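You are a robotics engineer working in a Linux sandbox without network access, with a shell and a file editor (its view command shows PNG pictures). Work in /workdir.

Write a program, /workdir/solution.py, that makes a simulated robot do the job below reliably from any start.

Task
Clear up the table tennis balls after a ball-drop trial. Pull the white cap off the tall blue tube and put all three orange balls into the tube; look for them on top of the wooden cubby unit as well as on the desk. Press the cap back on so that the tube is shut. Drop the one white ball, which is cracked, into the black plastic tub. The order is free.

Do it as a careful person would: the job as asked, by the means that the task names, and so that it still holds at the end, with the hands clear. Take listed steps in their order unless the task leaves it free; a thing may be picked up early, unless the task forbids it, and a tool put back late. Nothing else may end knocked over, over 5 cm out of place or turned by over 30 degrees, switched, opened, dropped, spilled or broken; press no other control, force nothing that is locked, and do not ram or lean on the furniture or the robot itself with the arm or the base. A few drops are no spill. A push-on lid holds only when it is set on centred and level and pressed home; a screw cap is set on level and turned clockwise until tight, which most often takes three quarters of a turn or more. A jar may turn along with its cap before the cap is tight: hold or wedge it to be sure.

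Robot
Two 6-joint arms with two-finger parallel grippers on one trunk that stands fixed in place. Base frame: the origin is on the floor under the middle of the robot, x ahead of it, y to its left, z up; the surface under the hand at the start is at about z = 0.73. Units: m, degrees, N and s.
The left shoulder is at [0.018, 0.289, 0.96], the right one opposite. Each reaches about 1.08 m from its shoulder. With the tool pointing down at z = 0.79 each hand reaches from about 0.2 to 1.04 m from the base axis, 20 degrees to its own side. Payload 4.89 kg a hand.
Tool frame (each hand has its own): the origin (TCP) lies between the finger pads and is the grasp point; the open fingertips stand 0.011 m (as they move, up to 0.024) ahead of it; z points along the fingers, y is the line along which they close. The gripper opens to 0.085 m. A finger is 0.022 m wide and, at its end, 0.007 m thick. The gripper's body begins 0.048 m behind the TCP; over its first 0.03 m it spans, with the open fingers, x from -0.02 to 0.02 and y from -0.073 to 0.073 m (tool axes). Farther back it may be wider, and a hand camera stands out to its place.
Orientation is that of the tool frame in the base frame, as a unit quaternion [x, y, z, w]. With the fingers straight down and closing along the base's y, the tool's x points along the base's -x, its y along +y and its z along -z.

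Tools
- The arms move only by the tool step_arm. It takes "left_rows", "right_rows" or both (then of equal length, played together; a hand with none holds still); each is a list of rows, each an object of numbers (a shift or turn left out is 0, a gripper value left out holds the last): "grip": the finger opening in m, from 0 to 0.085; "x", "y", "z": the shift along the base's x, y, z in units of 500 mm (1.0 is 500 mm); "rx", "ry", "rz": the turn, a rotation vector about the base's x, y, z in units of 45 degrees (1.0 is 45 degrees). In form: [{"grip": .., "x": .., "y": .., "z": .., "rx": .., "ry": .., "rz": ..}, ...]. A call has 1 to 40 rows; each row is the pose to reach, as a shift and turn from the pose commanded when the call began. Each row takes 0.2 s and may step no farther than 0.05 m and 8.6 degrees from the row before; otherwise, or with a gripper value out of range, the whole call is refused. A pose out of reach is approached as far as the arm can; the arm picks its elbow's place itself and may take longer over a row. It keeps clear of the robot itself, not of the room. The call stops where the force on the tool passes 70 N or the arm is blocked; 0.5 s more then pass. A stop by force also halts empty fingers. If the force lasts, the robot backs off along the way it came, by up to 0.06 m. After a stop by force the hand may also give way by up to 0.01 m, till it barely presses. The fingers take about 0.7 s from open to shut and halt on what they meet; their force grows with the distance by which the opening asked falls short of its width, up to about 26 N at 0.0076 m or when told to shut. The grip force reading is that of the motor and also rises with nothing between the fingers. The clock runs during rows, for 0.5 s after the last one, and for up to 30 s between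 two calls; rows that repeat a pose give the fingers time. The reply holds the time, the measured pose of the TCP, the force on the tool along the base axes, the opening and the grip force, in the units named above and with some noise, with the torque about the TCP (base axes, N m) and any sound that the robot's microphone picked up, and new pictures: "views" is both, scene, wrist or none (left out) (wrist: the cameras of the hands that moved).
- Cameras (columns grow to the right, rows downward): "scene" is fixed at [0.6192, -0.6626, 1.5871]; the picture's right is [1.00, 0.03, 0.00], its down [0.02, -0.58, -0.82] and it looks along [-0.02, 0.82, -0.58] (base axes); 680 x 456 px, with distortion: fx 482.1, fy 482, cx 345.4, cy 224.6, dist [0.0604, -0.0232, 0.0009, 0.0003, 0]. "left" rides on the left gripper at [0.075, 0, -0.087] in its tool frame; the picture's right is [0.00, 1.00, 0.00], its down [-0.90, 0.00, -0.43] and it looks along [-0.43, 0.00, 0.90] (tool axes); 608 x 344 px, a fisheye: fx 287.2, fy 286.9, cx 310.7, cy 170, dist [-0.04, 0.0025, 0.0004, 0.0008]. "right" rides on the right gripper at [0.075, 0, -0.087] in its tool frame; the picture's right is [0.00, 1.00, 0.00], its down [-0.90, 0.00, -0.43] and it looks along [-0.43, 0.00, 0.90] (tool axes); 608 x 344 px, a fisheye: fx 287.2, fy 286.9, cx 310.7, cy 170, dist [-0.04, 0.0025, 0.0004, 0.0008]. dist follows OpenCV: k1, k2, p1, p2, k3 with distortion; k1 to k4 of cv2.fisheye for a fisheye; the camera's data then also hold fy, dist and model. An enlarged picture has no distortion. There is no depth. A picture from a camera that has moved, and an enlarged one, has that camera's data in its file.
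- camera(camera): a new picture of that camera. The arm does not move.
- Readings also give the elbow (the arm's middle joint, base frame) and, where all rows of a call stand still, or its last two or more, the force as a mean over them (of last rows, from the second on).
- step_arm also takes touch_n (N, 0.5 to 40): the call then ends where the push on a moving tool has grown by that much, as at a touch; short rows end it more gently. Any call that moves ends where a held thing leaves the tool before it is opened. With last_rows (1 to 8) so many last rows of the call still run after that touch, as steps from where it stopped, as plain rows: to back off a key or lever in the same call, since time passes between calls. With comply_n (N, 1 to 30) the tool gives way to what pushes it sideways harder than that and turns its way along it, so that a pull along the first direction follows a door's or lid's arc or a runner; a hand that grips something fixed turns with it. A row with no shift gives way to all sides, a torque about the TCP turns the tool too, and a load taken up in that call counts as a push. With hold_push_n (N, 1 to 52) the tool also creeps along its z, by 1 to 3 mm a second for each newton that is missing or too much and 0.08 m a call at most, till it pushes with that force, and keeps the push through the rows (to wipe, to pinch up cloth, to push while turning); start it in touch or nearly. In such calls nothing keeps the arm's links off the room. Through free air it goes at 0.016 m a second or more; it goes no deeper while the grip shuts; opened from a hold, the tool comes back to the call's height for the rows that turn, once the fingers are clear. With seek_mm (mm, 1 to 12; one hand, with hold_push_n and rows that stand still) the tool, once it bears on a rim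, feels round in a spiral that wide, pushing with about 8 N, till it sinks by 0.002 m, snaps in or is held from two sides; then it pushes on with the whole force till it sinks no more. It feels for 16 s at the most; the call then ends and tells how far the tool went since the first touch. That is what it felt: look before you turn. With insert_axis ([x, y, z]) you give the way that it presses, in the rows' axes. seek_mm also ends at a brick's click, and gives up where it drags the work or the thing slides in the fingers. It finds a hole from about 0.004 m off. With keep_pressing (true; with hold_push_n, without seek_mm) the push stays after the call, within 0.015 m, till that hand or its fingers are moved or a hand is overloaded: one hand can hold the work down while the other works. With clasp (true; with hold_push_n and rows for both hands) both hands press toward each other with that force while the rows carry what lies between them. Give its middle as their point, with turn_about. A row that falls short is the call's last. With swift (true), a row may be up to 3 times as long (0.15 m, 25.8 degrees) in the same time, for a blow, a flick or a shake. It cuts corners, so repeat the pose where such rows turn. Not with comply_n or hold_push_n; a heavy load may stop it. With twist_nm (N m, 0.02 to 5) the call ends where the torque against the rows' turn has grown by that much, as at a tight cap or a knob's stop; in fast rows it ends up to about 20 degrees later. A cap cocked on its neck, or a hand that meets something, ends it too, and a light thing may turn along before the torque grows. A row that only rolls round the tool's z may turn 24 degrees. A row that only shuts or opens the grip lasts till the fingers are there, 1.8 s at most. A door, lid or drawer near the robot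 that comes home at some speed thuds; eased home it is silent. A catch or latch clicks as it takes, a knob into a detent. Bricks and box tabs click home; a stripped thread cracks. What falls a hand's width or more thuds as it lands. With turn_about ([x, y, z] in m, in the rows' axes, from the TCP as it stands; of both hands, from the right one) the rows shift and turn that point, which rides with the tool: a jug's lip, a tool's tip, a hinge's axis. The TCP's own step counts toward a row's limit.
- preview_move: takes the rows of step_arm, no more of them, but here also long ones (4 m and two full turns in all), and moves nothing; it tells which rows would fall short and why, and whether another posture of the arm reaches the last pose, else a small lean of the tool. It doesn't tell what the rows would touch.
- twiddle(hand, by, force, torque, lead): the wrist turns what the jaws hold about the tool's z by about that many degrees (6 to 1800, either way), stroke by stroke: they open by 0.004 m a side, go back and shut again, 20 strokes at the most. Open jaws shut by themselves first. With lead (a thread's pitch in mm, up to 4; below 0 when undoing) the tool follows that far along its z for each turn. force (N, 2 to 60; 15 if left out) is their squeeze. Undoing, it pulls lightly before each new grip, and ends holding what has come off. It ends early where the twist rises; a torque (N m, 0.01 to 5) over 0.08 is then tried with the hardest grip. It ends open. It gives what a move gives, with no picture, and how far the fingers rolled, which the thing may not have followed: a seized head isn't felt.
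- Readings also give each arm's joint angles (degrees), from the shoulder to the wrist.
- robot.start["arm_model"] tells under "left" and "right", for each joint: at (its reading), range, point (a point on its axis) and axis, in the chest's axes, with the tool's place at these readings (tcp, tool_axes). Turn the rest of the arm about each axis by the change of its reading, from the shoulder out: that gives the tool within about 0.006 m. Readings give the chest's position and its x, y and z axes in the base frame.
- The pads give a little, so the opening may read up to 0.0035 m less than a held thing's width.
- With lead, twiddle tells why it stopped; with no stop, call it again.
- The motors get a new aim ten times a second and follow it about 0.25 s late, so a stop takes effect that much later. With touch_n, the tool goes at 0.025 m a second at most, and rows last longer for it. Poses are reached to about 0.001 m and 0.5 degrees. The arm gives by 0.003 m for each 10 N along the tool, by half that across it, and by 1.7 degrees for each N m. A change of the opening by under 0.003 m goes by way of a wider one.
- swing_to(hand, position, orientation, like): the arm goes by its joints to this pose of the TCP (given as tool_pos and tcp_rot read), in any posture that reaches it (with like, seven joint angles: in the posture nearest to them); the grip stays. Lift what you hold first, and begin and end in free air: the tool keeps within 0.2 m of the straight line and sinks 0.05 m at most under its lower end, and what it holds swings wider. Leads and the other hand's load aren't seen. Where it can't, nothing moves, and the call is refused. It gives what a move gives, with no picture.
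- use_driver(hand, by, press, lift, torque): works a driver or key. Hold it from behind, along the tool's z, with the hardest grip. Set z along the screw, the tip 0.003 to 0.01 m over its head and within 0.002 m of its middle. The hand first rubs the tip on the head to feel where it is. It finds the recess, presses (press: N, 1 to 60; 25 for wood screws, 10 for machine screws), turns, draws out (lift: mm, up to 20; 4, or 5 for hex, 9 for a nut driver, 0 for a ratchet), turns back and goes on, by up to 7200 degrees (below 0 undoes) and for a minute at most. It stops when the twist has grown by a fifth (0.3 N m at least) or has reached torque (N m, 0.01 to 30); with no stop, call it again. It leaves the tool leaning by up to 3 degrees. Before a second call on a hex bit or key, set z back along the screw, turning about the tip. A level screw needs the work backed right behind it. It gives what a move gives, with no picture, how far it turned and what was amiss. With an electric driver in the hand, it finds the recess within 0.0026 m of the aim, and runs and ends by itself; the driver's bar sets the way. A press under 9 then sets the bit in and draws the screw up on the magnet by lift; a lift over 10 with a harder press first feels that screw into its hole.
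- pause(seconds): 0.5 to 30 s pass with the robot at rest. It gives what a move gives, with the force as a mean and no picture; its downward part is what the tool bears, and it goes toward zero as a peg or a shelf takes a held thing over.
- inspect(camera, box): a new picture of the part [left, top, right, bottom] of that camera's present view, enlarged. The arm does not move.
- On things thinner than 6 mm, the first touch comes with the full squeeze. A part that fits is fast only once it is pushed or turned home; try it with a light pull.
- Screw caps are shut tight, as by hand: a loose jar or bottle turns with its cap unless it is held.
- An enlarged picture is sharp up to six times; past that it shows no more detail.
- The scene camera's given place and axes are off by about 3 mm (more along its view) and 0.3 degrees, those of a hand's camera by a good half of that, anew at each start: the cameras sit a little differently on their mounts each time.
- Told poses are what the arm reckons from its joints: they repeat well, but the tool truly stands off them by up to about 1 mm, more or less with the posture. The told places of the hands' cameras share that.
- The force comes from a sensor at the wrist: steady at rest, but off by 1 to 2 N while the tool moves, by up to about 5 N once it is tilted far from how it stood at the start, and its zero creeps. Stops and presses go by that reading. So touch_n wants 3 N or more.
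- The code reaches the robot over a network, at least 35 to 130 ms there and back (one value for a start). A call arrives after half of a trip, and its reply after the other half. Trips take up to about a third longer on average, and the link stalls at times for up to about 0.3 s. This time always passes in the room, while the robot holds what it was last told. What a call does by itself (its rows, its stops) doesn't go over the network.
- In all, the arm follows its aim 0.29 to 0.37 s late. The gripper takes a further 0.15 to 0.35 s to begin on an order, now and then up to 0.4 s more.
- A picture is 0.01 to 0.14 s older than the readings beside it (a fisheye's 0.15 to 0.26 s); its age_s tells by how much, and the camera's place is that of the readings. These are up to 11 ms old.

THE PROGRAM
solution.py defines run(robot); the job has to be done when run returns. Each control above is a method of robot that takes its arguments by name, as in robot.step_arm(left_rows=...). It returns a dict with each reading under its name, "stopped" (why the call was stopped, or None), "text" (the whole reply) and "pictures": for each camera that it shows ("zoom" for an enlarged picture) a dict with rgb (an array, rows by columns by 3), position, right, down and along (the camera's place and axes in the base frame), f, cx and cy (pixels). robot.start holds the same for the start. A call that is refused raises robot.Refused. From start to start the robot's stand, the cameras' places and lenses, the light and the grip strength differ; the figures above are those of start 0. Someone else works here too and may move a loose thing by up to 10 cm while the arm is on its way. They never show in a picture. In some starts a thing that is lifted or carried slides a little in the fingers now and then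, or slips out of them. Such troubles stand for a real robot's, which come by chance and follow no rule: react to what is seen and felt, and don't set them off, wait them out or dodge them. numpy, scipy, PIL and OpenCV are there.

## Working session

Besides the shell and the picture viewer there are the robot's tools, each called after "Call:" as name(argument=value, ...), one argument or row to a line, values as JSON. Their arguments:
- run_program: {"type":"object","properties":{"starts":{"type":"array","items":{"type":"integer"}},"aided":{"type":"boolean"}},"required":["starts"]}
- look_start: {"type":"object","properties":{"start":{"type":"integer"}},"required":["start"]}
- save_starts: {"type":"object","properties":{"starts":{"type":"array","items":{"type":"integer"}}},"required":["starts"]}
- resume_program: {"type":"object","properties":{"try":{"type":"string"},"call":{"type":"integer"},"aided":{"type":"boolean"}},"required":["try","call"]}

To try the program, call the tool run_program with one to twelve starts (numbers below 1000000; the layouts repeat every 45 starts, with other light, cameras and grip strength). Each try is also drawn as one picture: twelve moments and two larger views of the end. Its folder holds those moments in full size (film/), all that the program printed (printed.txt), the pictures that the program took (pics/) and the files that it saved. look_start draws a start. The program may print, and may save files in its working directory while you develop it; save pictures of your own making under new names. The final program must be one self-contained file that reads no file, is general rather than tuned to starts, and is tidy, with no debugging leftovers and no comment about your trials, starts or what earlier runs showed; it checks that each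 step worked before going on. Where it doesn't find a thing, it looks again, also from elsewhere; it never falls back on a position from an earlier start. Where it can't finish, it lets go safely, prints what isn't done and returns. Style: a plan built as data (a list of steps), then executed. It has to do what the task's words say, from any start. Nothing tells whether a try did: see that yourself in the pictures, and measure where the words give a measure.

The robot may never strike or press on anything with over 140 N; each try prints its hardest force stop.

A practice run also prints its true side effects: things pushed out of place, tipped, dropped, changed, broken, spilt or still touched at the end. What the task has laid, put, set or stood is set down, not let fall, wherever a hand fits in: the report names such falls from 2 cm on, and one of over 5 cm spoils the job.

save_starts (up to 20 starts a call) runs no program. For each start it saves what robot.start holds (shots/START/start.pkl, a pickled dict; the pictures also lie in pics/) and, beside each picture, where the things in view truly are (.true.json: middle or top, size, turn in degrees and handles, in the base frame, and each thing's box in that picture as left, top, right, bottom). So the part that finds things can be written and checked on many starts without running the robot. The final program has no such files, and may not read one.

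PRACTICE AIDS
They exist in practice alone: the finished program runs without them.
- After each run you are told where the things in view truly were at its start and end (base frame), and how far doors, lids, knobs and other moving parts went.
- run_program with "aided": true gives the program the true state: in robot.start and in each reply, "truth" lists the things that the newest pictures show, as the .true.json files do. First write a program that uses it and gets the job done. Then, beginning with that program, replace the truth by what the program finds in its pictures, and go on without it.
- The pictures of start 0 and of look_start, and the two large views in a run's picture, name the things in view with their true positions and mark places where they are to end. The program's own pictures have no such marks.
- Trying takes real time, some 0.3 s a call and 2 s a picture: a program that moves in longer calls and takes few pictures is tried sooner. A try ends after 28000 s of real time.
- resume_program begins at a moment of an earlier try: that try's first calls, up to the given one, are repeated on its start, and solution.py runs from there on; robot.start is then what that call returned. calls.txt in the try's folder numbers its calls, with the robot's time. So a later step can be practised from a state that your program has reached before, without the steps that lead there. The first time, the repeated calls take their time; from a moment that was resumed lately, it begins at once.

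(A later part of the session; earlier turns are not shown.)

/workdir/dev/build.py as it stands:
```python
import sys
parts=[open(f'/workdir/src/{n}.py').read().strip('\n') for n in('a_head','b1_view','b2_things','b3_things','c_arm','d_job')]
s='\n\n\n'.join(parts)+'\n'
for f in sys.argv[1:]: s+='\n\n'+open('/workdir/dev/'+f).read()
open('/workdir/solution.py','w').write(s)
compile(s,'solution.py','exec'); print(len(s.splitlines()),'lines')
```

```bash
cd /workdir; cat src/d_job.py
```

```text
# ---------------------------------------------------------------------------
# The job
# ---------------------------------------------------------------------------

@dataclass
class Grasp:
    """How the left hand takes a thing: a ball by its middle, the cap by its face."""
    opening: float
    squeeze: float
    width: float
    short: float        # how far short of that point the TCP stays
    height: float       # of that point over what the thing stands on


BALL_GRASP = Grasp(opening=0.048, squeeze=0.025, width=2 * BALL_R, short=0.012, height=BALL_R)
CAP_GRASP = Grasp(opening=OPEN, squeeze=0.040, width=2 * CAP_R, short=0.001, height=CAP_H)
GRASPS = {"white ball": BALL_GRASP, "orange ball": BALL_GRASP, "cap": CAP_GRASP}


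class Job:
    """What is known of the things, the actions on them and the checks of those actions.

    An action starts from whatever state it finds, so that it can be tried again.
    """

    def __init__(self, robot):
        readings, pictures = dict(robot.start), robot.start["pictures"]
        self.left, self.right = Arm(robot, "left", readings), Arm(robot, "right", readings)
        self.first_views = [View(pictures["scene"]), self.left.view(pictures["left"]),
                            self.right.view(pictures["right"])]
        self.leads = {name: [] for name in ("tube", "tub", *GRASPS)}    # likely places of each thing
        self.tube = None        # its foot
        self.tub = None         # its rim: x, y, z and turn
        self.heading = None     # from which the right hand holds the tube
        self.way_out = []       # poses that take the right hand away from the tube
        self.held = None        # what the left hand holds
        self.seat = None        # the left TCP and the cap's lower edge, with the cap on
        self.snapped = False

    # Looking for things

    def sightings(self, name, views):
        """The places where some views show a thing, the likeliest first."""
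        if name == "tube":
            places = [find_tube(views)]
        elif name == "tub":
            places = [find_tub(views)]
        elif name == "cap":
            places = [find_cap(view, at_height(view.hand[0], DESK_Z + CAP_H), 0.2)
                      for view in views if view.hand]
        elif name == "white ball":
            balls = [ball for ball in find_balls(views, "white") if on_desk(ball.centre)]
            places = [ball.centre for ball in balls[:3] if ball.quality > balls[0].quality / 2]
        else:
            places = sorted((ball.centre for ball in find_balls(views, "orange") if self.loose(ball.centre)),
                            key=lambda place: place[0])
        return [place for place in places if place is not None]

    def spot(self, name, view, place, close):
        """Where a view from afar or from close by shows a ball or the cap near a place, or None."""
        span = 0.02 if close else 0.13
        if name == "cap":
            return find_cap(view, place, span)
        if name == "white ball":
            balls = balls_near(view, "white", place, span, 0.55 if close else 0.38)
        else:
            balls = balls_near(view, "orange", place, span, 0.7)
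        return next((ball.centre for ball in balls if self.loose(ball.centre)), None)

    def loose(self, centre):
        """Whether a ball lies outside the tube and the tub."""
        return ((self.tube is None or gap(centre, self.tube) > 0.03)
                and (self.tub is None or TUB.inset(centre, self.tub) < 0))

    def view_from(self, pos, heading, tilt):
        self.travel(np.array(pos), attitude(heading, tilt), None if self.held else OPEN)
        return self.left.look()

    def survey(self):
        views = self.first_views + [self.view_from(*viewpoint) for viewpoint in VIEWPOINTS[:3]]
        for name in ("tube", "tub", "white ball", "orange ball"):
            self.leads[name] = self.sightings(name, views)
        self.tube = next(iter(self.leads["tube"]), None)
        self.tub = self.leads["tub"].pop() if self.leads["tub"] else None

    def search(self, name):
        """The next likely place of a thing; where none is left, look round for it afresh."""
        views = []
        for viewpoint in VIEWPOINTS:
            if not self.leads[name]:
                views.append(self.view_from(*viewpoint))
                if len(views) >= 3:
                    scene = View(self.left.call("camera", camera="scene")["pictures"]["scene"])
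                    self.leads[name] = self.sightings(name, views + [scene])
        if not self.leads[name]:
            raise Trouble(f"no {name} is to be seen")
        return self.leads[name].pop(0)

    # Taking, carrying and setting down

    def travel(self, pos, rot, opening=None):
        """Take the left hand to a pose, over the top of whatever stands between."""
        left = self.left
        z = max(left.pos[2], pos[2], LOW)
        z = max(z, HIGH) if z > LOW + 0.07 else z
        via = [(at_height(left.pos, z), None)] if z > left.pos[2] + 0.005 else []
        if opening not in (None, left.asked):
            if via:
                left.go(*via.pop())
            left.grip(opening)
        left.go(pos, rot, via + [(at_height(pos, z), rot)])
        self.check_grip()

    def check_grip(self):
        if self.held and not self.left.gripping:
            raise Trouble(f"the {self.held} slipped out of the fingers")

    def take_stock(self):
        """After trouble: let things come to rest, and note where the hand lost what it held."""
        self.left.call("pause", seconds=2.0)
        if self.held and not self.left.gripping:
            self.leads[self.held].insert(0, at_height(self.left.pos, DESK_Z + GRASPS[self.held].height))
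            self.held = None

    def tall_things(self):
        """What the left hand has to keep clear of, as posts (top, radius)."""
        posts = []
        if self.tube is not None:
            posts.append((self.tube + (CAP_SEAT + CAP_H) * UP, CAP_R))
        if self.right.gripping:
            posts += [(self.right.pos - back * level(self.heading) + rise * UP, radius)
                      for back, rise, radius in ((0.01, 0.02, 0.05), (0.08, 0.1, 0.07), (0.2, 0.1, 0.08))]
        if self.tub is not None:
            posts += [(self.tub[:3] + side * level(np.degrees(self.tub[3]) + 90), 0.075)
                      for side in (-0.04, 0.04)]
        return posts

    def surroundings(self, view, place):
        """The small things beside a place, as posts, and the tray's rim if it is in view."""
        if not on_desk(place):
            return [], None
        posts = [(ball.centre + BALL_R * UP, BALL_R)
                 for ball in balls_in(view, "orange") + balls_in(view, "white")
                 if ball.quality > 0.65 and on_desk(ball.centre)]
        posts += [(face, CAP_R) for face in self.leads["cap"][:1]]
        tray, on_edge = find_rim([view], TRAY, at_height(place, DESK_Z + TRAY.height), 0.126, 0.007)
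        return [post for post in posts if gap(post[0], place) > 0.03], tray if on_edge > 0.5 else None

    def stance(self, place, short, opening, posts=(), tray=None):
        """The attitude with the most room for the left hand, `short` of a place."""
        bearing = self.left.bearing(place)
        if on_desk(place):
            options = [attitude(bearing + turn) for turn in sorted(range(-90, 91, 5), key=abs)]
        else:
            options = [attitude(bearing + turn, tilt, camera_over=True)
                       for tilt in (35, 45, 55, 65) for turn in (25, 35, 15, 45)]
        points, posts = hand_points(opening) - short * UP, [*self.tall_things(), *posts]
        rooms = [(min(room_for(place + rot.apply(points), posts, tray), 0.01), rot)
                 for rot in options if self.left.reaches(place, rot)]
        room, rot = max(rooms, key=lambda option: option[0], default=(-1, None))
        if room < -0.004:
            raise Trouble("there is no room for the hand")
        return rot

    def pick(self, name):
        """Find a ball or the cap, measure it from afar and from close by, and lift it."""
        left, grasp, place = self.left, GRASPS[name], self.search(name)
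        for _ in range(3):
            rot = self.stance(place, 0.22, grasp.opening)
            self.travel(place - rot.apply(0.22 * UP), rot, grasp.opening)
            view = left.look()
            place = self.spot(name, view, place, close=False)
            if place is None:
                break
            rot = self.stance(place, grasp.short, grasp.opening, *self.surroundings(view, place))
            ahead = rot.apply(UP)
            left.go(place - 0.06 * ahead, rot, via=[(place - 0.18 * ahead, rot)])
            close = self.spot(name, left.look(), place, close=True)
            if close is None:
                continue
            left.go(close - 0.04 * ahead, rot)
            if left.feel(close - grasp.short * ahead) < 0.005:
                left.grip(grasp.squeeze)
                if left.gripping and left.opening < grasp.width + 0.004:
                    self.held = name
                    left.go(left.pos + 0.05 * UP, stride=0.02)
                    return self.check_grip()
                left.grip(grasp.opening)
        raise Trouble(f"no {name} could be taken where one was expected")

    def bare_place(self):
        """A place on the desk, to the left of the tube, with nothing on or beside it."""
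        y = 0.0 if self.tube is None else self.tube[1]
        for near in ((0.43, y + 0.18), (0.43, y + 0.33), (0.56, y + 0.45)):
            near = at_height(near, DESK_Z)
            view = self.view_from(at_height(near, LOW + 0.04), self.left.bearing(near) / 2, 0)
            places = grid_around(near, 0.09, 0.015).reshape(-1, 3)
            places = [place for place, odd in zip(places, clutter(view, places, near))
                      if odd < 0.002 and place[1] > y + 0.15]
            if places:
                return min(places, key=partial(gap, near))
        raise Trouble("there is no bare place on the desk")

    def set_down(self):
        """Stand what the left hand holds on the desk."""
        if self.held:
            left, grasp = self.left, GRASPS[self.held]
            place = self.bare_place() + grasp.height * UP
            left.go(place + (grasp.short + 0.035) * UP, via=[(at_height(place, LOW), None)])
            self.check_grip()
            if left.feel(place + (grasp.short - 0.008) * UP, stride=0.003) > 0.03:
                raise Trouble(f"something is under the {self.held}")
            left.grip(grasp.opening)
            self.leads[self.held], self.held = [place], None
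            left.go(place + 0.07 * UP)

    def hand_is_free(self):
        return not self.held

    # The white ball

    def look_into_tub(self):
        """Stand over the tub and measure its rim afresh. Returns the view."""
        for _ in range(3):
            guess = self.search("tub") if self.tub is None else self.tub
            self.travel(guess[:3] + 0.115 * UP, attitude(np.degrees(guess[3]), 15))
            view = self.left.look()
            rim, on_edge = find_rim([view], TUB, guess, 0.12, 0.012)
            self.tub = rim if on_edge > 0.45 else None
            if self.tub is not None and gap(rim, guess) < 0.03:
                return view
        raise Trouble("the tub is not where it was seen")

    def drop_white_ball(self):
        left = self.left
        if not self.held:
            self.pick("white ball")
        self.look_into_tub()
        heading = np.degrees(self.tub[3])
        mouth = self.tub[:3] + 0.01 * level(heading)
        left.go(mouth + 0.04 * UP, attitude(heading))
        rim, on_edge = find_rim([left.look()], TUB, self.tub, 0.024, 0.012)
        if on_edge < 0.35 or gap(rim, self.tub) > 0.015:
            raise Trouble("the tub is not under the hand")
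        if left.feel(mouth - 0.05 * UP, stride=0.01) > 0.03:
            raise Trouble("the hand does not go into the tub")
        left.grip(BALL_GRASP.opening)
        self.held = None

    def white_ball_is_in_tub(self):
        if self.held:
            return False
        view = self.look_into_tub()
        floor = self.tub[:3] - (TUB.height - BALL_R - 0.004) * UP
        return any(TUB.inset(ball.centre, self.tub) > 0
                   for ball in balls_near(view, "white", floor, 0.09, 0.6))

    # The tube

    def approach(self, foot):
        """A heading for the right hand, and its poses from above the tube to round it."""
        for turn in (8, 16, 0, 24, -8, 32, -16):
            heading = self.right.bearing(foot) + turn
            poses = [(foot - back * level(heading) + z * UP, attitude(heading, tilt, camera_over=True))
                     for back, z, tilt in ((0.10, 0.255, 65), (0.085, 0.16, 90),
                                           (0.075, TUBE_GRASP, 90), (0.0, TUBE_GRASP, 90))]
            if all(self.right.solve(*pose, Arm.SIDEWAYS, margin=4) is not None for pose in poses):
                return heading, poses
        raise Trouble("the right hand cannot reach the tube")

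    def sight_tube(self, view, near, leeway):
        """Measure the tube afresh; it is trouble if it stands farther than `leeway` from a place."""
        self.tube = find_tube([view], near)
        self.leads["tube"] = [] if self.tube is None else [self.tube]
        if self.tube is None or gap(self.tube, near) > leeway:
            raise Trouble("the tube is not where it was seen")
        return self.tube

    def hold_tube(self):
        right = self.right
        self.release_tube()
        foot = self.search("tube")
        foot = self.sight_tube(self.view_from(at_height(foot, HIGH) + [0.03, 0.22, 0], -20, 0), foot, 0.15)
        self.heading, (above, between, before, (_, rot)) = self.approach(foot)
        right.swing(*above, Arm.SIDEWAYS)
        self.sight_tube(right.look(), foot, 0.015)
        self.way_out = [between, above]
        right.go(*before, via=[between])
        grasp = self.sight_tube(right.look(), foot, 0.015) + TUBE_GRASP * UP
        self.way_out.insert(0, before)
        right.go(grasp, rot, via=[(grasp - 0.055 * level(self.heading), rot)], stride=0.012)
        if measure_cap_from_side(right.look(), self.tube + CAP_SEAT * UP) is None:
            raise Trouble("the tube is not between the fingers")
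        right.grip(TUBE_SQUEEZE)
        self.tube = at_height(right.pos, DESK_Z)

    def tube_is_held(self):
        return self.right.gripping

    def release_tube(self):
        if self.way_out:
            self.right.grip(OPEN)
            self.right.go(*self.way_out[-1], via=self.way_out[:-1], stride=0.02)
            self.way_out = []

    def tube_stands_free(self):
        return not self.way_out and find_tube([self.right.look()], self.tube) is not None

    def over_tube(self):
        """The left hand's attitude over the tube, with its camera clear of the right hand."""
        return attitude(self.heading - 90)

    def put_ball_in_tube(self):
        left, rot = self.left, self.over_tube()
        if not self.held:
            self.pick("orange ball")
        self.travel(at_height(self.tube, LOW), rot)
        ball = measure_ball(left.look(), "orange", left.pos - BALL_GRASP.short * UP, reach=12)
        offset = at_height(ball.centre - left.pos, 0) if ball.quality > 0.45 else 0
        release = self.tube - offset + (TUBE_H + finger_reach(left.opening) + 0.003) * UP
        left.go(release + 0.02 * UP, rot)
        if left.feel(release) > 0.008:
            raise Trouble("the ball does not go into the tube")
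        left.grip(BALL_GRASP.opening)
        self.held = None

    def tube_holds(self, count):
        """Look down the tube and count the balls in it."""
        if self.held:
            return False
        self.travel(at_height(self.tube, LOW) + CAMERA_MOUNT[0] * level(self.heading - 90), self.over_tube())
        return count_in_tube(self.left.look(), self.tube) >= count

    # The cap

    def pull_cap(self):
        left, rot = self.left, self.over_tube()
        edge = self.tube + CAP_SEAT * UP
        face = edge + CAP_H * UP
        self.travel(face + 0.07 * UP, rot, OPEN)
        from_above = find_cap(left.look(), face, 0.012)
        from_side = measure_cap_from_side(self.right.look(), edge)
        face = face if from_above is None else (face + from_above) / 2
        left.go(face + CAP_GRASP.short * UP, rot, via=[(face + 0.035 * UP, rot)], stride=0.015)
        left.grip(CAP_GRASP.squeeze)
        if not left.gripping:
            raise Trouble("the fingers missed the cap")
        start = left.pos
        self.seat = self.seat or (start, edge if from_side is None else from_side[0])
        left.follow([(start + 0.035 * UP, rot)], stride=0.004)
        if self.tube_is_open():
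            self.held = "cap"
            return self.check_grip()
        if left.gripping:
            left.feel(start)
        left.grip(OPEN)
        raise Trouble("the cap did not come off")

    def tube_is_open(self):
        return TUBE_H - 0.002 < blue_height(self.right.look(), self.tube) < TUBE_H + 0.019

    def centre_cap(self):
        """Hold the cap level and centred just over the tube, as the right camera sees it.

        Returns where the TCP will be with the cap home.
        """
        left, (seat, edge), rot = self.left, self.seat, self.over_tube()
        hover, ahead = 0.02 * UP, level(self.heading)
        self.travel(seat + hover + 0.01 * UP, rot)
        expected = edge + hover + 0.005 * UP
        for _ in range(6):
            view = self.right.look()
            view.hide_fingers(left.pos, left.rot, left.opening)
            seen = measure_cap_from_side(view, expected)
            if seen is None:
                break
            expected = edge + hover
            offset, lean = seen[0] - expected, seen[1]
            offset += (left.pos - seat - offset) @ ahead * ahead    # the fingers centre it in depth
            leaning = np.linalg.norm(lean) > np.radians(3)
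            if not leaning and np.linalg.norm(offset[:2]) < 0.0007 and abs(offset[2]) < 0.005:
                return left.pos - hover - offset[2] * UP
            rot = Rotation.from_rotvec(-lean * leaning) * rot
            left.go(left.pos - offset, rot)
        return at_height(left.pos, seat[2])

    def press_cap_on(self):
        left = self.left
        if not self.held and self.tube_is_open():
            self.pick("cap")
        elif not self.held:
            self.pull_cap()
        home = self.centre_cap()
        left.heard = ""
        if left.feel(home - 0.004 * UP, stride=0.002) > 0.009:
            left.play([{}] * 4, hold_push_n=12, seek_mm=4)
        left.play([{}] * 8, hold_push_n=18)
        self.snapped = "snap" in left.heard
        if not self.snapped:
            left.go(home + 0.025 * UP, stride=0.005)
            raise Trouble("the cap did not snap on")
        left.grip(OPEN)
        self.held = None
        left.go(at_height(home, LOW + 0.04))

    def tube_is_shut(self):
        """Whether the cap has snapped on, and sits level and as low as it sat at first."""
        if self.held or not self.snapped:
            return False
        seen = measure_cap_from_side(self.right.look(), self.seat[1])
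        return (seen is not None and np.linalg.norm(seen[0] - self.seat[1]) < 0.003
                and np.linalg.norm(seen[1]) < np.radians(5))

    def stand_clear(self):
        self.travel(np.array(VIEWPOINTS[0][0]), attitude(0))


# ---------------------------------------------------------------------------
# The plan
# ---------------------------------------------------------------------------

@dataclass
class Step:
    name: str
    action: Callable
    check: Callable = None      # whether the step's aim is reached; else it is once the action ends
    needs: str = None           # a step that has to be done before
    tries: int = 4


PLAN = [
    Step("look over the desk and the cubby unit", Job.survey, tries=2),
    Step("drop the white ball into the tub", Job.drop_white_ball, Job.white_ball_is_in_tub, tries=6),
    Step("hold the tube", Job.hold_tube, Job.tube_is_held),
    Step("pull the cap off", Job.pull_cap, Job.tube_is_open, needs="hold the tube"),
    Step("stand the cap on the desk", Job.set_down, Job.hand_is_free, needs="pull the cap off"),
    *[Step(f"put the {which} orange ball into the tube", Job.put_ball_in_tube,
           partial(Job.tube_holds, count=count), needs="stand the cap on the desk", tries=5)
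      for count, which in enumerate(("first", "second", "third"), 1)],
    Step("press the cap back on", Job.press_cap_on, Job.tube_is_shut, needs="pull the cap off", tries=6),
    Step("take the left hand away", Job.stand_clear, tries=2),
    Step("let go of the tube", Job.release_tube, Job.tube_stands_free, tries=2),
]
LET_GO = Step("set down what the hand still holds", Job.set_down, Job.hand_is_free, tries=3)


def carry_out(step, job, refused):
    """Try a step till its check holds. Returns whether it is done."""
    def worked(part):
        try:
            return part(job) is not False
        except (Trouble, refused) as trouble:
            print(f"Trying to {step.name}: {trouble}")
            job.take_stock()
            return False

    for _ in range(step.tries):
        ended = worked(step.action)
        if worked(lambda job: bool(step.check(job))) if step.check else ended:
            return True
    return False


def run(robot):
    job, done = Job(robot), []
    for step in PLAN:
        if step.needs in (None, *done) and carry_out(step, job, robot.Refused):
            done.append(step.name)
        elif job.held:
            carry_out(LET_GO, job, robot.Refused)
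    undone = [step.name for step in PLAN if step.name not in done]
    print("Not done: " + "; ".join(undone) if undone else "The job is done.")
```

```bash
cd /workdir; cat dev/log.py dev/wrap.py; ls runs/013_start30; cat runs/013_start30/log.txt | cut -c1-220 | head -220
```

```text
import pickle as _pk, time as _time
np.set_printoptions(precision=4,suppress=True,linewidth=200)
_log=open('log.txt','w')
def dev(*a):
    _log.write(' '.join(map(str,a))+'\n'); _log.flush()
class Logged:
    """dev wrapper: saves pictures with truth and prints calls"""
    def __init__(s,r):
        s.r=r; s.start=r.start; s.Refused=r.Refused; s.n=0; s.truth=r.start.get('truth'); s.tag=''; s.state={k:v for k,v in r.start.items() if k!='pictures'}; s.prev={}
    def __getattr__(s,name):
        def call(**kw):
            rep=getattr(s.r,name)(**kw); s.n+=1
            s.state.update({k:v for k,v in rep.items() if k!='pictures'})
            if rep.get('truth'):
                s.truth=rep['truth']
            if rep.get('pictures'):
                d=dict(s.state); d['pictures']=rep['pictures']; d.pop('arm_model',None)
                _pk.dump(d,open('rep_%03d_%s_%s.pkl'%(s.n,s.tag,'+'.join(rep['pictures'])),'wb'))
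                if rep.get('truth'):
                    k={}; out=[]
                    for t in rep['truth']:
                        nm={'table tennis ball':'O','cracked ball':'W','ball tube':'tube','ball tube cap':'cap','plastic tub':'tub','ball tray':'tray'}.get(t['name'])
                        if not nm: continue
                        k[nm]=k.get(nm,0)+1; key=nm+(str(k[nm]) if nm=='O' else ''); v=(tuple(t['centre']),t['tilt'] if nm in('cap','tube','tub') else 0)
                        if s.prev.get(key)!=v: out.append('%s=%s%s'%(key,list(v[0]),' tilt %d'%v[1] if v[1] else '')); s.prev[key]=v
                    if out: dev('   #%d truth'%s.n,' '.join(out))
            if 'clock' in rep and name not in('camera','pause') or 'heard' in rep['text']:
                h=kw.get('hand') or ('left' if 'left_rows' in kw else 'right' if 'right_rows' in kw else 'left')
                extra='|'.join(x for x in rep['text'].split('\n') if x and not x.startswith(('left_','right_','chest','clock','left joints','right joints','stopped')))
                dev('   #%d %s %s %s t%.0f p%s F%s o%.4f g%.0f q6 %.0f %s %s'%(s.n,s.tag,name[:4],h[0],rep['clock'],rep[h+'_tool_pos'],rep[h+'_contact_force'],rep[h+'_opening'],rep[h+'_gripper_force'],rep[h+'_joint angles'][6],('STOP '+rep['stopped'][:110]) if rep['stopped'] else '',extra[:250]))
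            return rep
        return call
# dev wrapper: logs the perception results
import inspect as _in
_run=run
def _short(v):
    if isinstance(v,Ball): return 'Ball(%s q%.2f)'%(v.centre,v.quality)
    if isinstance(v,Rotation): return 'att%s'%(v*Rotation.from_quat([0,1,0,0]).inv()).as_euler('ZYX',degrees=True).round()
    if isinstance(v,(list,tuple)): return '['+', '.join(_short(x) for x in v[:5])+']'
    if isinstance(v,(float,np.floating)): return '%.4f'%v
    return str(v)
def _spy(owner,name):
    f=owner[name] if isinstance(owner,dict) else getattr(owner,name)
    def g(*a,**k):
        t=_time.process_time(); r=f(*a,**k)
        if name!='measure_ball' or 'reach' in k: dev('      %s -> %s (%.1fs)'%(name,_short(r),_time.process_time()-t))
        return r
    if isinstance(owner,dict): owner[name]=g
    else: setattr(owner,name,g)
def run(robot):
    robot=Logged(robot); G=globals()
    for n in('find_tube','find_rim','find_cap','find_balls','balls_near','count_in_tube','measure_cap_from_side','blue_height','measure_ball'): _spy(G,n)
    for n in('stance','bare_place'): _spy(Job,n)
    look=Arm.look
    def tagged(self):
        robot.tag='-'.join(f.function for f in _in.stack(0)[1:3][::-1]).replace('_','').replace('<lambda>','').replace('<genexpr>',''); return look(self)
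    Arm.look=tagged
    def both(*a):
        import builtins; builtins.print(*[str(x)[:200] for x in a]); dev('!!',*a)
    G['print']=both
    co=carry_out
    def spy_step(step,*a):
        dev('==',step.name); return co(step,*a)
    G['carry_out']=spy_step
    _run(robot)
calls.txt
film
film.png
log.txt
pics
printed.txt
rep_003_survey-viewfrom_left.pkl
rep_006_survey-viewfrom_left.pkl
rep_009_survey-viewfrom_left.pkl
rep_013_dropwhiteball-pick_left.pkl
rep_016_dropwhiteball-pick_left.pkl
rep_023_dropwhiteball-lookintotub_left.pkl
rep_026_worked-dropwhiteball_left.pkl
rep_031_whiteballisintub-lookintotub_left.pkl
rep_035_holdtube-viewfrom_left.pkl
rep_038_worked-holdtube_right.pkl
rep_041_worked-holdtube_right.pkl
rep_044_worked-holdtube_right.pkl
rep_048_worked-pullcap_left.pkl
rep_050_worked-pullcap_right.pkl
rep_055_pullcap-tubeisopen_right.pkl
rep_057_-tubeisopen_right.pkl
rep_060_bareplace-viewfrom_left.pkl
rep_069_putballintube-pick_left.pkl
rep_072_putballintube-pick_left.pkl
rep_079_worked-putballintube_left.pkl
rep_085_-tubeholds_left.pkl
rep_088_putballintube-pick_left.pkl
rep_091_putballintube-pick_left.pkl
rep_098_worked-putballintube_left.pkl
rep_104_-tubeholds_left.pkl
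rep_108_putballintube-pick_left.pkl
rep_111_putballintube-pick_left.pkl
rep_118_worked-putballintube_left.pkl
rep_124_-tubeholds_left.pkl
rep_126_presscapon-tubeisopen_right.pkl
rep_131_presscapon-pick_left.pkl
rep_134_presscapon-pick_left.pkl
rep_141_presscapon-centrecap_right.pkl
rep_144_presscapon-centrecap_right.pkl
rep_151_-tubeisshut_right.pkl
rep_156_-tubestandsfree_right.pkl
solution.py
== look over the desk and the cubby unit
   #1  step l t3 p[0.5497, 0.1007, 1.1505] F[-0.3, -0.1, 0.0] o0.0852 g0 q6 20  
   #3 truth tube=[0.5, -0.12, 0.797] O1=[0.942, 0.13, 1.046] O2=[0.57, 0.085, 0.754] O3=[0.585, 0.02, 0.754] W=[0.646, 0.003, 0.751] tub=[0.817, 0.212, 0.956] cap=[0.5, -0.12, 0.868] tray=[0.61, 0.07, 0.746]
   #4 survey-viewfrom step l t6 p[0.6797, 0.1197, 1.3003] F[-0.9, -0.5, -0.3] o0.0852 g0 q6 16  
   #7 survey-viewfrom step l t11 p[0.4996, 0.3505, 1.1995] F[-0.7, -0.4, 0.1] o0.0852 g0 q6 -38  
      find_tube -> [ 0.5007 -0.1176  0.73  ] (1.2s)
      find_rim -> [[1.028  0.2254 0.8718 0.0422], 0.3261] (0.4s)
      find_rim -> [[0.8193 0.2158 1.022  0.001 ], 0.7766] (0.5s)
      find_balls -> [Ball([0.6484 0.0026 0.7514] q4.00), Ball([ 0.6174 -0.0658  1.0188] q1.47), Ball([ 0.7163 -0.3871  0.7664] q1.00), Ball([ 0.4673 -0.134   0.8073] q0.97), Ball([ 0.6954 -0.0741  1.0565] q0.86)] (4.4s)
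      find_balls -> [Ball([0.5849 0.0211 0.7538] q4.95), Ball([0.5697 0.0861 0.7538] q4.95), Ball([0.9456 0.1301 1.0446] q2.72)] (0.0s)
== drop the white ball into the tub
      stance -> att[-35.   0.   0.] (0.1s)
   #10 survey-viewfrom step l t20 p[0.4996, 0.3505, 1.1996] F[-0.6, -0.3, 0.3] o0.0484 g0 q6 -38  
   #11 survey-viewfrom step l t24 p[0.6495, 0.0014, 0.9721] F[-0.1, -0.6, 0.0] o0.0484 g0 q6 -10  
      balls_near -> [Ball([0.646  0.0013 0.7548] q0.97), Ball([ 0.6114 -0.05    0.7576] q0.41)] (0.5s)
      find_rim -> [[0.6094 0.0694 0.762  0.0022], 0.9714] (0.2s)
      stance -> att[-56.   0.   0.] (0.0s)
   #14 dropwhiteball-pick step l t29 p[0.6453, 0.002, 0.8144] F[0.3, 0.0, 0.5] o0.0484 g0 q6 -31  
      balls_near -> [Ball([0.6461 0.0014 0.7533] q0.94)] (0.1s)
   #17 dropwhiteball-pick step l t31 p[0.6466, 0.0017, 0.7932] F[-0.5, -0.4, 0.1] o0.0484 g0 q6 -31  
   #18 dropwhiteball-pick step l t33 p[0.6457, 0.0014, 0.7655] F[-0.2, -0.1, 0.3] o0.0484 g0 q6 -31  
   #19 dropwhiteball-pick step l t35 p[0.6457, 0.0014, 0.765] F[-0.4, 0.0, 0.3] o0.0392 g28 q6 -31  
   #20 dropwhiteball-pick step l t36 p[0.6456, 0.0012, 0.8152] F[0.1, -0.6, 0.1] o0.0392 g28 q6 -31  
   #21 dropwhiteball-pick step l t41 p[0.8195, 0.2158, 1.1377] F[-0.5, -0.9, -0.2] o0.0392 g28 q6 5  
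   #23 truth W=[0.823, 0.217, 1.123]
      find_rim -> [[0.8132 0.2128 1.022  0.0019], 0.7292] (0.1s)
   #24 dropwhiteball-lookintotub step l t43 p[0.8226, 0.2127, 1.0622] F[0.2, -1.0, 0.3] o0.0392 g28 q6 5  
   #26 truth W=[0.822, 0.214, 1.047]
      find_rim -> [[0.8139 0.2128 1.022  0.0029], 0.6190] (0.0s)
   #27 worked-dropwhiteball step l t49 p[0.8233, 0.213, 0.9722] F[0.4, -0.6, -0.1] o0.0392 g28 q6 5  
   #28 worked-dropwhiteball step l t50 p[0.8233, 0.213, 0.9721] F[-0.1, -1.0, -0.1] o0.0484 g0 q6 5  
   #29 worked-dropwhiteball step l t53 p[0.8135, 0.2132, 1.1365] F[0.1, -0.8, -0.1] o0.0484 g0 q6 6  
   #31 truth W=[0.825, 0.213, 0.908]
      find_rim -> [[0.8136 0.2128 1.022  0.0116], 0.7261] (0.1s)
      balls_near -> [Ball([0.8235 0.2134 0.9145] q0.99)] (0.3s)
== hold the tube
   #32 whiteballisintub-lookintotub step l t56 p[0.8135, 0.2131, 1.1365] F[0.0, -0.4, 0.1] o0.0852 g0 q6 6  
   #33 whiteballisintub-lookintotub step l t59 p[0.5303, 0.1022, 1.1305] F[0.0, -0.6, -0.4] o0.0852 g0 q6 0  
      find_tube -> [ 0.5001 -0.1195  0.73  ] (0.0s)
   #36 holdtube-viewfrom swin r t64 p[0.4264, -0.1868, 0.9852] F[2.1, 4.0, 1.6] o0.0852 g0 q6 -33  
      find_tube -> [ 0.5013 -0.1202  0.73  ] (0.0s)
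   #39 worked-holdtube step r t67 p[0.4442, -0.1698, 0.8155] F[2.3, 4.9, 2.0] o0.0852 g0 q6 -0  
      find_tube -> [ 0.501 -0.12   0.73 ] (0.0s)
   #42 worked-holdtube step r t71 p[0.5011, -0.1196, 0.8152] F[2.4, 4.8, 2.2] o0.0852 g0 q6 -0  
      measure_cap_from_side -> [[ 0.5005 -0.1195  0.8565], [-0.0012 -0.0011 -0.    ]] (0.4s)
   #45 worked-holdtube step r t75 p[0.5011, -0.1197, 0.8151] F[2.3, 5.0, 2.2] o0.0480 g27 q6 -0  
== pull the cap off
   #46 worked-holdtube step l t78 p[0.5014, -0.1202, 0.9488] F[-0.4, -0.4, 0.7] o0.0852 g0 q6 -8  
      find_cap -> [ 0.4995 -0.1206  0.879 ] (0.0s)
      measure_cap_from_side -> [[ 0.5008 -0.1196  0.8564], [-0.0004 -0.0003 -0.    ]] (0.3s)
   #51 worked-pullcap step l t82 p[0.5002, -0.1198, 0.8797] F[0.1, -0.9, 0.4] o0.0852 g0 q6 -8  
   #52 worked-pullcap step l t84 p[0.4999, -0.1201, 0.8805] F[-1.3, -2.1, 1.2] o0.0564 g28 q6 -8  
   #53 worked-pullcap step l t87 p[0.5003, -0.1198, 0.9153] F[0.2, -0.5, -0.4] o0.0564 g28 q6 -8  heard: pop
   #55 truth tube=[0.5, -0.12, 0.798] cap=[0.501, -0.12, 0.903]
      blue_height -> 0.1455 (0.0s)
      blue_height -> 0.1455 (0.0s)
== stand the cap on the desk
   #58 -tubeisopen step l t92 p[0.4295, 0.0602, 0.9702] F[0.7, -0.2, 0.1] o0.0564 g28 q6 7  
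   #60 truth cap=[0.431, 0.06, 0.958] tilt 1
      bare_place -> [0.415  0.0603 0.73  ] (0.1s)
   #61 bareplace-viewfrom step l t95 p[0.4146, 0.0603, 0.7884] F[-0.8, -0.2, 0.1] o0.0564 g28 q6 8  
   #62 bareplace-viewfrom step l t99 p[0.4146, 0.0605, 0.7536] F[0.0, -0.9, 1.4] o0.0564 g28 q6 8 STOP stopped in row 14 (left hand): the force on the tool changed by as much as was asked; the commanded pose now l 
   #63 bareplace-viewfrom step l t100 p[0.4145, 0.0605, 0.7536] F[-0.1, -1.0, 0.6] o0.0852 g0 q6 8  
   #64 bareplace-viewfrom step l t102 p[0.4153, 0.0607, 0.8218] F[0.1, -0.8, -0.6] o0.0852 g0 q6 8  
== put the first orange ball into the tube
      stance -> att[-33.   0.   0.] (0.0s)
   #65 bareplace-viewfrom step l t103 p[0.4153, 0.0604, 0.974] F[-0.5, -0.3, 0.0] o0.0852 g0 q6 8  
   #66 bareplace-viewfrom step l t105 p[0.4155, 0.0603, 0.9741] F[-0.2, -0.3, -0.2] o0.0480 g0 q6 8  
   #67 bareplace-viewfrom step l t107 p[0.5703, 0.0862, 0.9732] F[-0.3, -0.8, 0.0] o0.0480 g0 q6 -13  
   #69 truth tube=[0.5, -0.121, 0.798] cap=[0.415, 0.061, 0.741]
      balls_near -> [Ball([0.5692 0.0851 0.7556] q0.99), Ball([0.5838 0.021  0.7565] q0.99)] (0.3s)
      find_rim -> [[0.6095 0.0701 0.762  0.0027], 1.0000] (0.1s)
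      stance -> att[-18.   0.   0.] (0.0s)
   #70 putballintube-pick step l t111 p[0.5688, 0.0847, 0.8163] F[-0.3, -0.8, 0.1] o0.0480 g0 q6 2  
   #72 truth tube=[0.5, -0.12, 0.798]
      balls_near -> [Ball([0.5695 0.0844 0.754 ] q0.98)] (0.0s)
   #73 putballintube-pick step l t113 p[0.5698, 0.0848, 0.7941] F[-0.3, -0.8, -0.3] o0.0480 g0 q6 2  
   #74 putballintube-pick step l t115 p[0.569, 0.0846, 0.7652] F[0.1, -0.4, 0.2] o0.0480 g0 q6 2  
   #75 putballintube-pick step l t116 p[0.5695, 0.0844, 0.7654] F[-0.6, -0.7, 0.4] o0.0396 g27 q6 2  
   #76 putballintube-pick step l t118 p[0.5692, 0.0846, 0.8155] F[0.0, -0.5, 0.1] o0.0396 g28 q6 2  
   #77 putballintube-pick step l t120 p[0.501, -0.1206, 0.9303] F[0.1, -0.3, -0.1] o0.0396 g28 q6 -8  
   #79 truth O2=[0.502, -0.12, 0.919]
      measure_ball -> Ball([ 0.5008 -0.1202  0.9187] q0.92) (0.0s)
   #80 worked-putballintube step l t123 p[0.5009, -0.1195, 0.9104] F[0.2, -0.5, 0.5] o0.0396 g28 q6 -8  
   #81 worked-putballintube step l t124 p[0.5022, -0.1204, 0.8902] F[0.0, -0.7, -0.1] o0.0396 g28 q6 -8  
   #82 worked-putballintube step l t126 p[0.5022, -0.1203, 0.8903] F[0.0, -0.6, 0.2] o0.0480 g0 q6 -8  heard: thud
   #83 worked-putballintube step l t127 p[0.5511, -0.1745, 0.9298] F[0.1, -0.5, 0.2] o0.0480 g0 q6 -7  
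   #85 truth O2=[0.499, -0.12, 0.754]
      count_in_tube -> 1 (0.0s)
== put the second orange ball into the tube
      stance -> att[-37.   0.   0.] (0.0s)
   #86 -tubeholds step l t131 p[0.5857, 0.0206, 0.974] F[-0.1, -0.7, -0.1] o0.0480 g0 q6 -12  
      balls_near -> [Ball([0.5845 0.0199 0.7545] q0.99)] (0.3s)
      find_rim -> [[ 0.6095  0.0702  0.762  -0.0013], 0.8958] (0.2s)
      stance -> att[-37.   0.   0.] (0.0s)
   #89 putballintube-pick step l t135 p[0.5843, 0.0201, 0.8149] F[-0.4, -0.6, 0.0] o0.0480 g0 q6 -12  
      balls_near -> [Ball([0.5847 0.0194 0.7538] q0.99)] (0.0s)
   #92 putballintube-pick step l t137 p[0.5846, 0.02, 0.7938] F[0.3, -0.7, 0.0] o0.0480 g0 q6 -12  
   #93 putballintube-pick step l t139 p[0.5846, 0.0189, 0.7657] F[0.0, -0.2, 0.2] o0.0480 g0 q6 -11  
   #94 putballintube-pick step l t141 p[0.5845, 0.0189, 0.7658] F[0.0, -0.3, 0.8] o0.0396 g28 q6 -11  
   #95 putballintube-pick step l t142 p[0.5843, 0.0189, 0.8155] F[-0.4, -0.6, -0.3] o0.0396 g28 q6 -11  
   #96 putballintube-pick step l t145 p[0.5015, -0.1192, 0.9302] F[0.0, -0.1, -0.2] o0.0396 g28 q6 -8  
   #98 truth O3=[0.502, -0.119, 0.921]
      measure_ball -> Ball([ 0.5011 -0.1188  0.9206] q0.83) (0.0s)
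   #99 worked-putballintube step l t147 p[0.5015, -0.1206, 0.9101] F[-0.8, -0.4, 0.4] o0.0396 g28 q6 -8  
   #100 worked-putballintube step l t149 p[0.5017, -0.1199, 0.8906] F[0.0, -0.2, -0.6] o0.0396 g28 q6 -8  
   #101 worked-putballintube step l t150 p[0.5016, -0.12, 0.8906] F[0.0, -0.3, -0.3] o0.0480 g0 q6 -8  heard: thud
   #102 worked-putballintube step l t152 p[0.5514, -0.1753, 0.93] F[-0.2, -0.7, 0.2] o0.0480 g0 q6 -7  
   #104 truth O3=[0.501, -0.121, 0.794]
      count_in_tube -> 2 (0.0s)
== put the third orange ball into the tube
      stance -> att[-173.   35.    0.] (0.0s)
   #105 -tubeholds step l t155 p[0.5505, -0.1743, 1.2018] F[0.2, -0.6, -0.1] o0.0480 g0 q6 -7  left hand out of reach, approached as far as the arm can: row 8 (row 8: joint 3 at its end (1 is at the shoulder); short by 0
   #106 -tubeholds step l t160 p[0.8202, 0.1151, 1.2241] F[-0.6, -1.1, -0.1] o0.0480 g0 q6 -161  
      balls_near -> [Ball([0.9413 0.1292 1.0481] q0.99)] (0.3s)
      stance -> att[-173.   35.    0.] (0.0s)
   #109 putballintube-pick step l t163 p[0.9075, 0.1252, 1.0975] F[-0.5, -0.6, -0.4] o0.0480 g0 q6 -163  
      balls_near -> [Ball([0.942  0.1292 1.0464] q0.99)] (0.0s)
   #112 putballintube-pick step l t165 p[0.9197, 0.1257, 1.0789] F[0.0, -0.8, -0.1] o0.0480 g0 q6 -163  
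   #113 putballintube-pick step l t167 p[0.9349, 0.1286, 1.0565] F[-0.7, -0.8, -0.6] o0.0480 g0 q6 -163  
   #114 putballintube-pick step l t169 p[0.9349, 0.1285, 1.0566] F[-0.8, -0.7, -0.4] o0.0396 g29 q6 -163  
   #115 putballintube-pick step l t170 p[0.9351, 0.1285, 1.1064] F[-0.5, -0.6, -1.0] o0.0396 g28 q6 -163  
   #116 putballintube-pick step l t175 p[0.5014, -0.1191, 0.9302] F[0.4, -0.6, -0.1] o0.0396 g28 q6 -8  
   #118 truth O1=[0.502, -0.119, 0.919]
      measure_ball -> Ball([ 0.5009 -0.1194  0.9191] q0.82) (0.0s)
   #119 worked-putballintube step l t178 p[0.5009, -0.1189, 0.9112] F[0.1, -0.6, 0.0] o0.0396 g28 q6 -8  
   #120 worked-putballintube step l t180 p[0.5012, -0.1205, 0.8901] F[-0.5, -0.9, -0.3] o0.0396 g28 q6 -8  
   #121 worked-putballintube step l t182 p[0.5012, -0.1206, 0.8902] F[-0.2, -0.4, -0.2] o0.0480 g0 q6 -8  
   #122 worked-putballintube step l t183 p[0.5513, -0.1745, 0.9294] F[-0.6, -1.0, 0.4] o0.0480 g0 q6 -7  
   #124 truth O1=[0.499, -0.119, 0.834]
      count_in_tube -> 3 (0.0s)
== press the cap back on
      blue_height -> 0.1365 (0.0s)
      stance -> att[-45.   0.   0.] (0.1s)
   #127 presscapon-tubeisopen step l t187 p[0.5519, -0.1753, 0.9725] F[0.0, -0.5, -0.6] o0.0480 g0 q6 -7  
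   #128 presscapon-tubeisopen step l t189 p[0.5519, -0.1753, 0.9724] F[-0.2, -0.4, -0.5] o0.0848 g0 q6 -7  
   #129 presscapon-tubeisopen step l t191 p[0.4146, 0.0607, 0.9717] F[-0.1, -0.7, -0.4] o0.0848 g0 q6 -15  
   #131 truth O1=[0.499, -0.12, 0.834]
      find_cap -> [0.4142 0.0604 0.752 ] (0.7s)
      find_rim -> [[0.5403 0.069  0.762  0.0422], 0.2971] (0.2s)
      stance -> att[-45.   0.   0.] (0.0s)
   #132 presscapon-pick step l t195 p[0.4141, 0.0603, 0.8122] F[0.2, -0.7, 0.5] o0.0848 g0 q6 -16  
      find_cap -> [0.4147 0.0602 0.752 ] (0.0s)
   #135 presscapon-pick step l t198 p[0.4154, 0.0604, 0.7918] F[-0.4, -0.7, 0.3] o0.0848 g0 q6 -16  
   #136 presscapon-pick step l t200 p[0.4143, 0.0603, 0.7534] F[0.2, -0.1, 0.3] o0.0848 g0 q6 -16  
   #137 presscapon-pick step l t202 p[0.4143, 0.0603, 0.7534] F[0.5, -0.2, 0.5] o0.0564 g28 q6 -16  
   #138 presscapon-pick step l t203 p[0.4146, 0.0603, 0.8029] F[0.3, -0.1, -0.4] o0.0564 g28 q6 -16  
   #139 presscapon-pick step l t206 p[0.5, -0.1198, 0.9109] F[-0.2, -0.6, 0.1] o0.0564 g28 q6 -8  
   #141 truth tube=[0.5, -0.121, 0.798] cap=[0.5, -0.12, 0.899]
      measure_cap_from_side -> [[ 0.501  -0.1191  0.8877], [0.0011 0.001  0.    ]] (0.3s)
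   #142 presscapon-centrecap step l t208 p[0.4997, -0.1199, 0.8994] F[-0.1, -0.7, 0.3] o0.0564 g28 q6 -8  
   #144 truth cap=[0.5, -0.12, 0.887] tilt 1
      measure_cap_from_side -> [[ 0.5005 -0.1196  0.8756], [-0.0225 -0.0204 -0.    ]] (0.4s)
   #145 presscapon-centrecap step l t213 p[0.4996, -0.12, 0.8812] F[-0.3, -0.4, 1.0] o0.0564 g28 q6 -8 STOP stopped in row 12 (left hand): the force on the tool changed by as much as was asked; the commanded pose now l 
   #146 presscapon-centrecap step l t216 p[0.4998, -0.1208, 0.8798] F[-3.8, 0.2, 18.0] o0.0564 g28 q6 -8  heard: snap
   #147 presscapon-centrecap step l t218 p[0.4995, -0.1206, 0.8799] F[0.2, -0.7, -0.3] o0.0852 g0 q6 -8  
   #148 presscapon-centrecap step l t220 p[0.5001, -0.1196, 0.9612] F[-0.4, 0.0, -0.8] o0.0852 g0 q6 -8  
   #149 presscapon-centrecap step l t221 p[0.5, -0.1197, 0.9702] F[-0.3, -0.3, -0.7] o0.0852 g0 q6 -8  
   #151 truth cap=[0.5, -0.12, 0.868]
      measure_cap_from_side -> [[ 0.5009 -0.1199  0.8565], [-0.001  -0.0009 -0.    ]] (0.3s)
== take the left hand away
   #152 -tubeisshut step l t225 p[0.5499, 0.1005, 1.1499] F[-0.5, -1.1, -0.6] o0.0852 g0 q6 20  
== let go of the tube
   #153 -tubeisshut step r t227 p[0.5012, -0.1198, 0.8152] F[2.5, 4.6, 2.6] o0.0848 g0 q6 -0  
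   #154 -tubeisshut step r t230 p[0.4262, -0.187, 0.9853] F[1.9, 4.2, 1.0] o0.0848 g0 q6 -33  
   #156 truth tube=[0.5, -0.121, 0.797] O1=[0.5, -0.12, 0.834] O2=[0.5, -0.12, 0.754] cap=[0.5, -0.121, 0.868]
      find_tube -> [ 0.5022 -0.1204  0.73  ] (0.0s)
!! The job is done.
```

```bash
cd /workdir; python3 dev/build.py
```

```text
1339 lines
```

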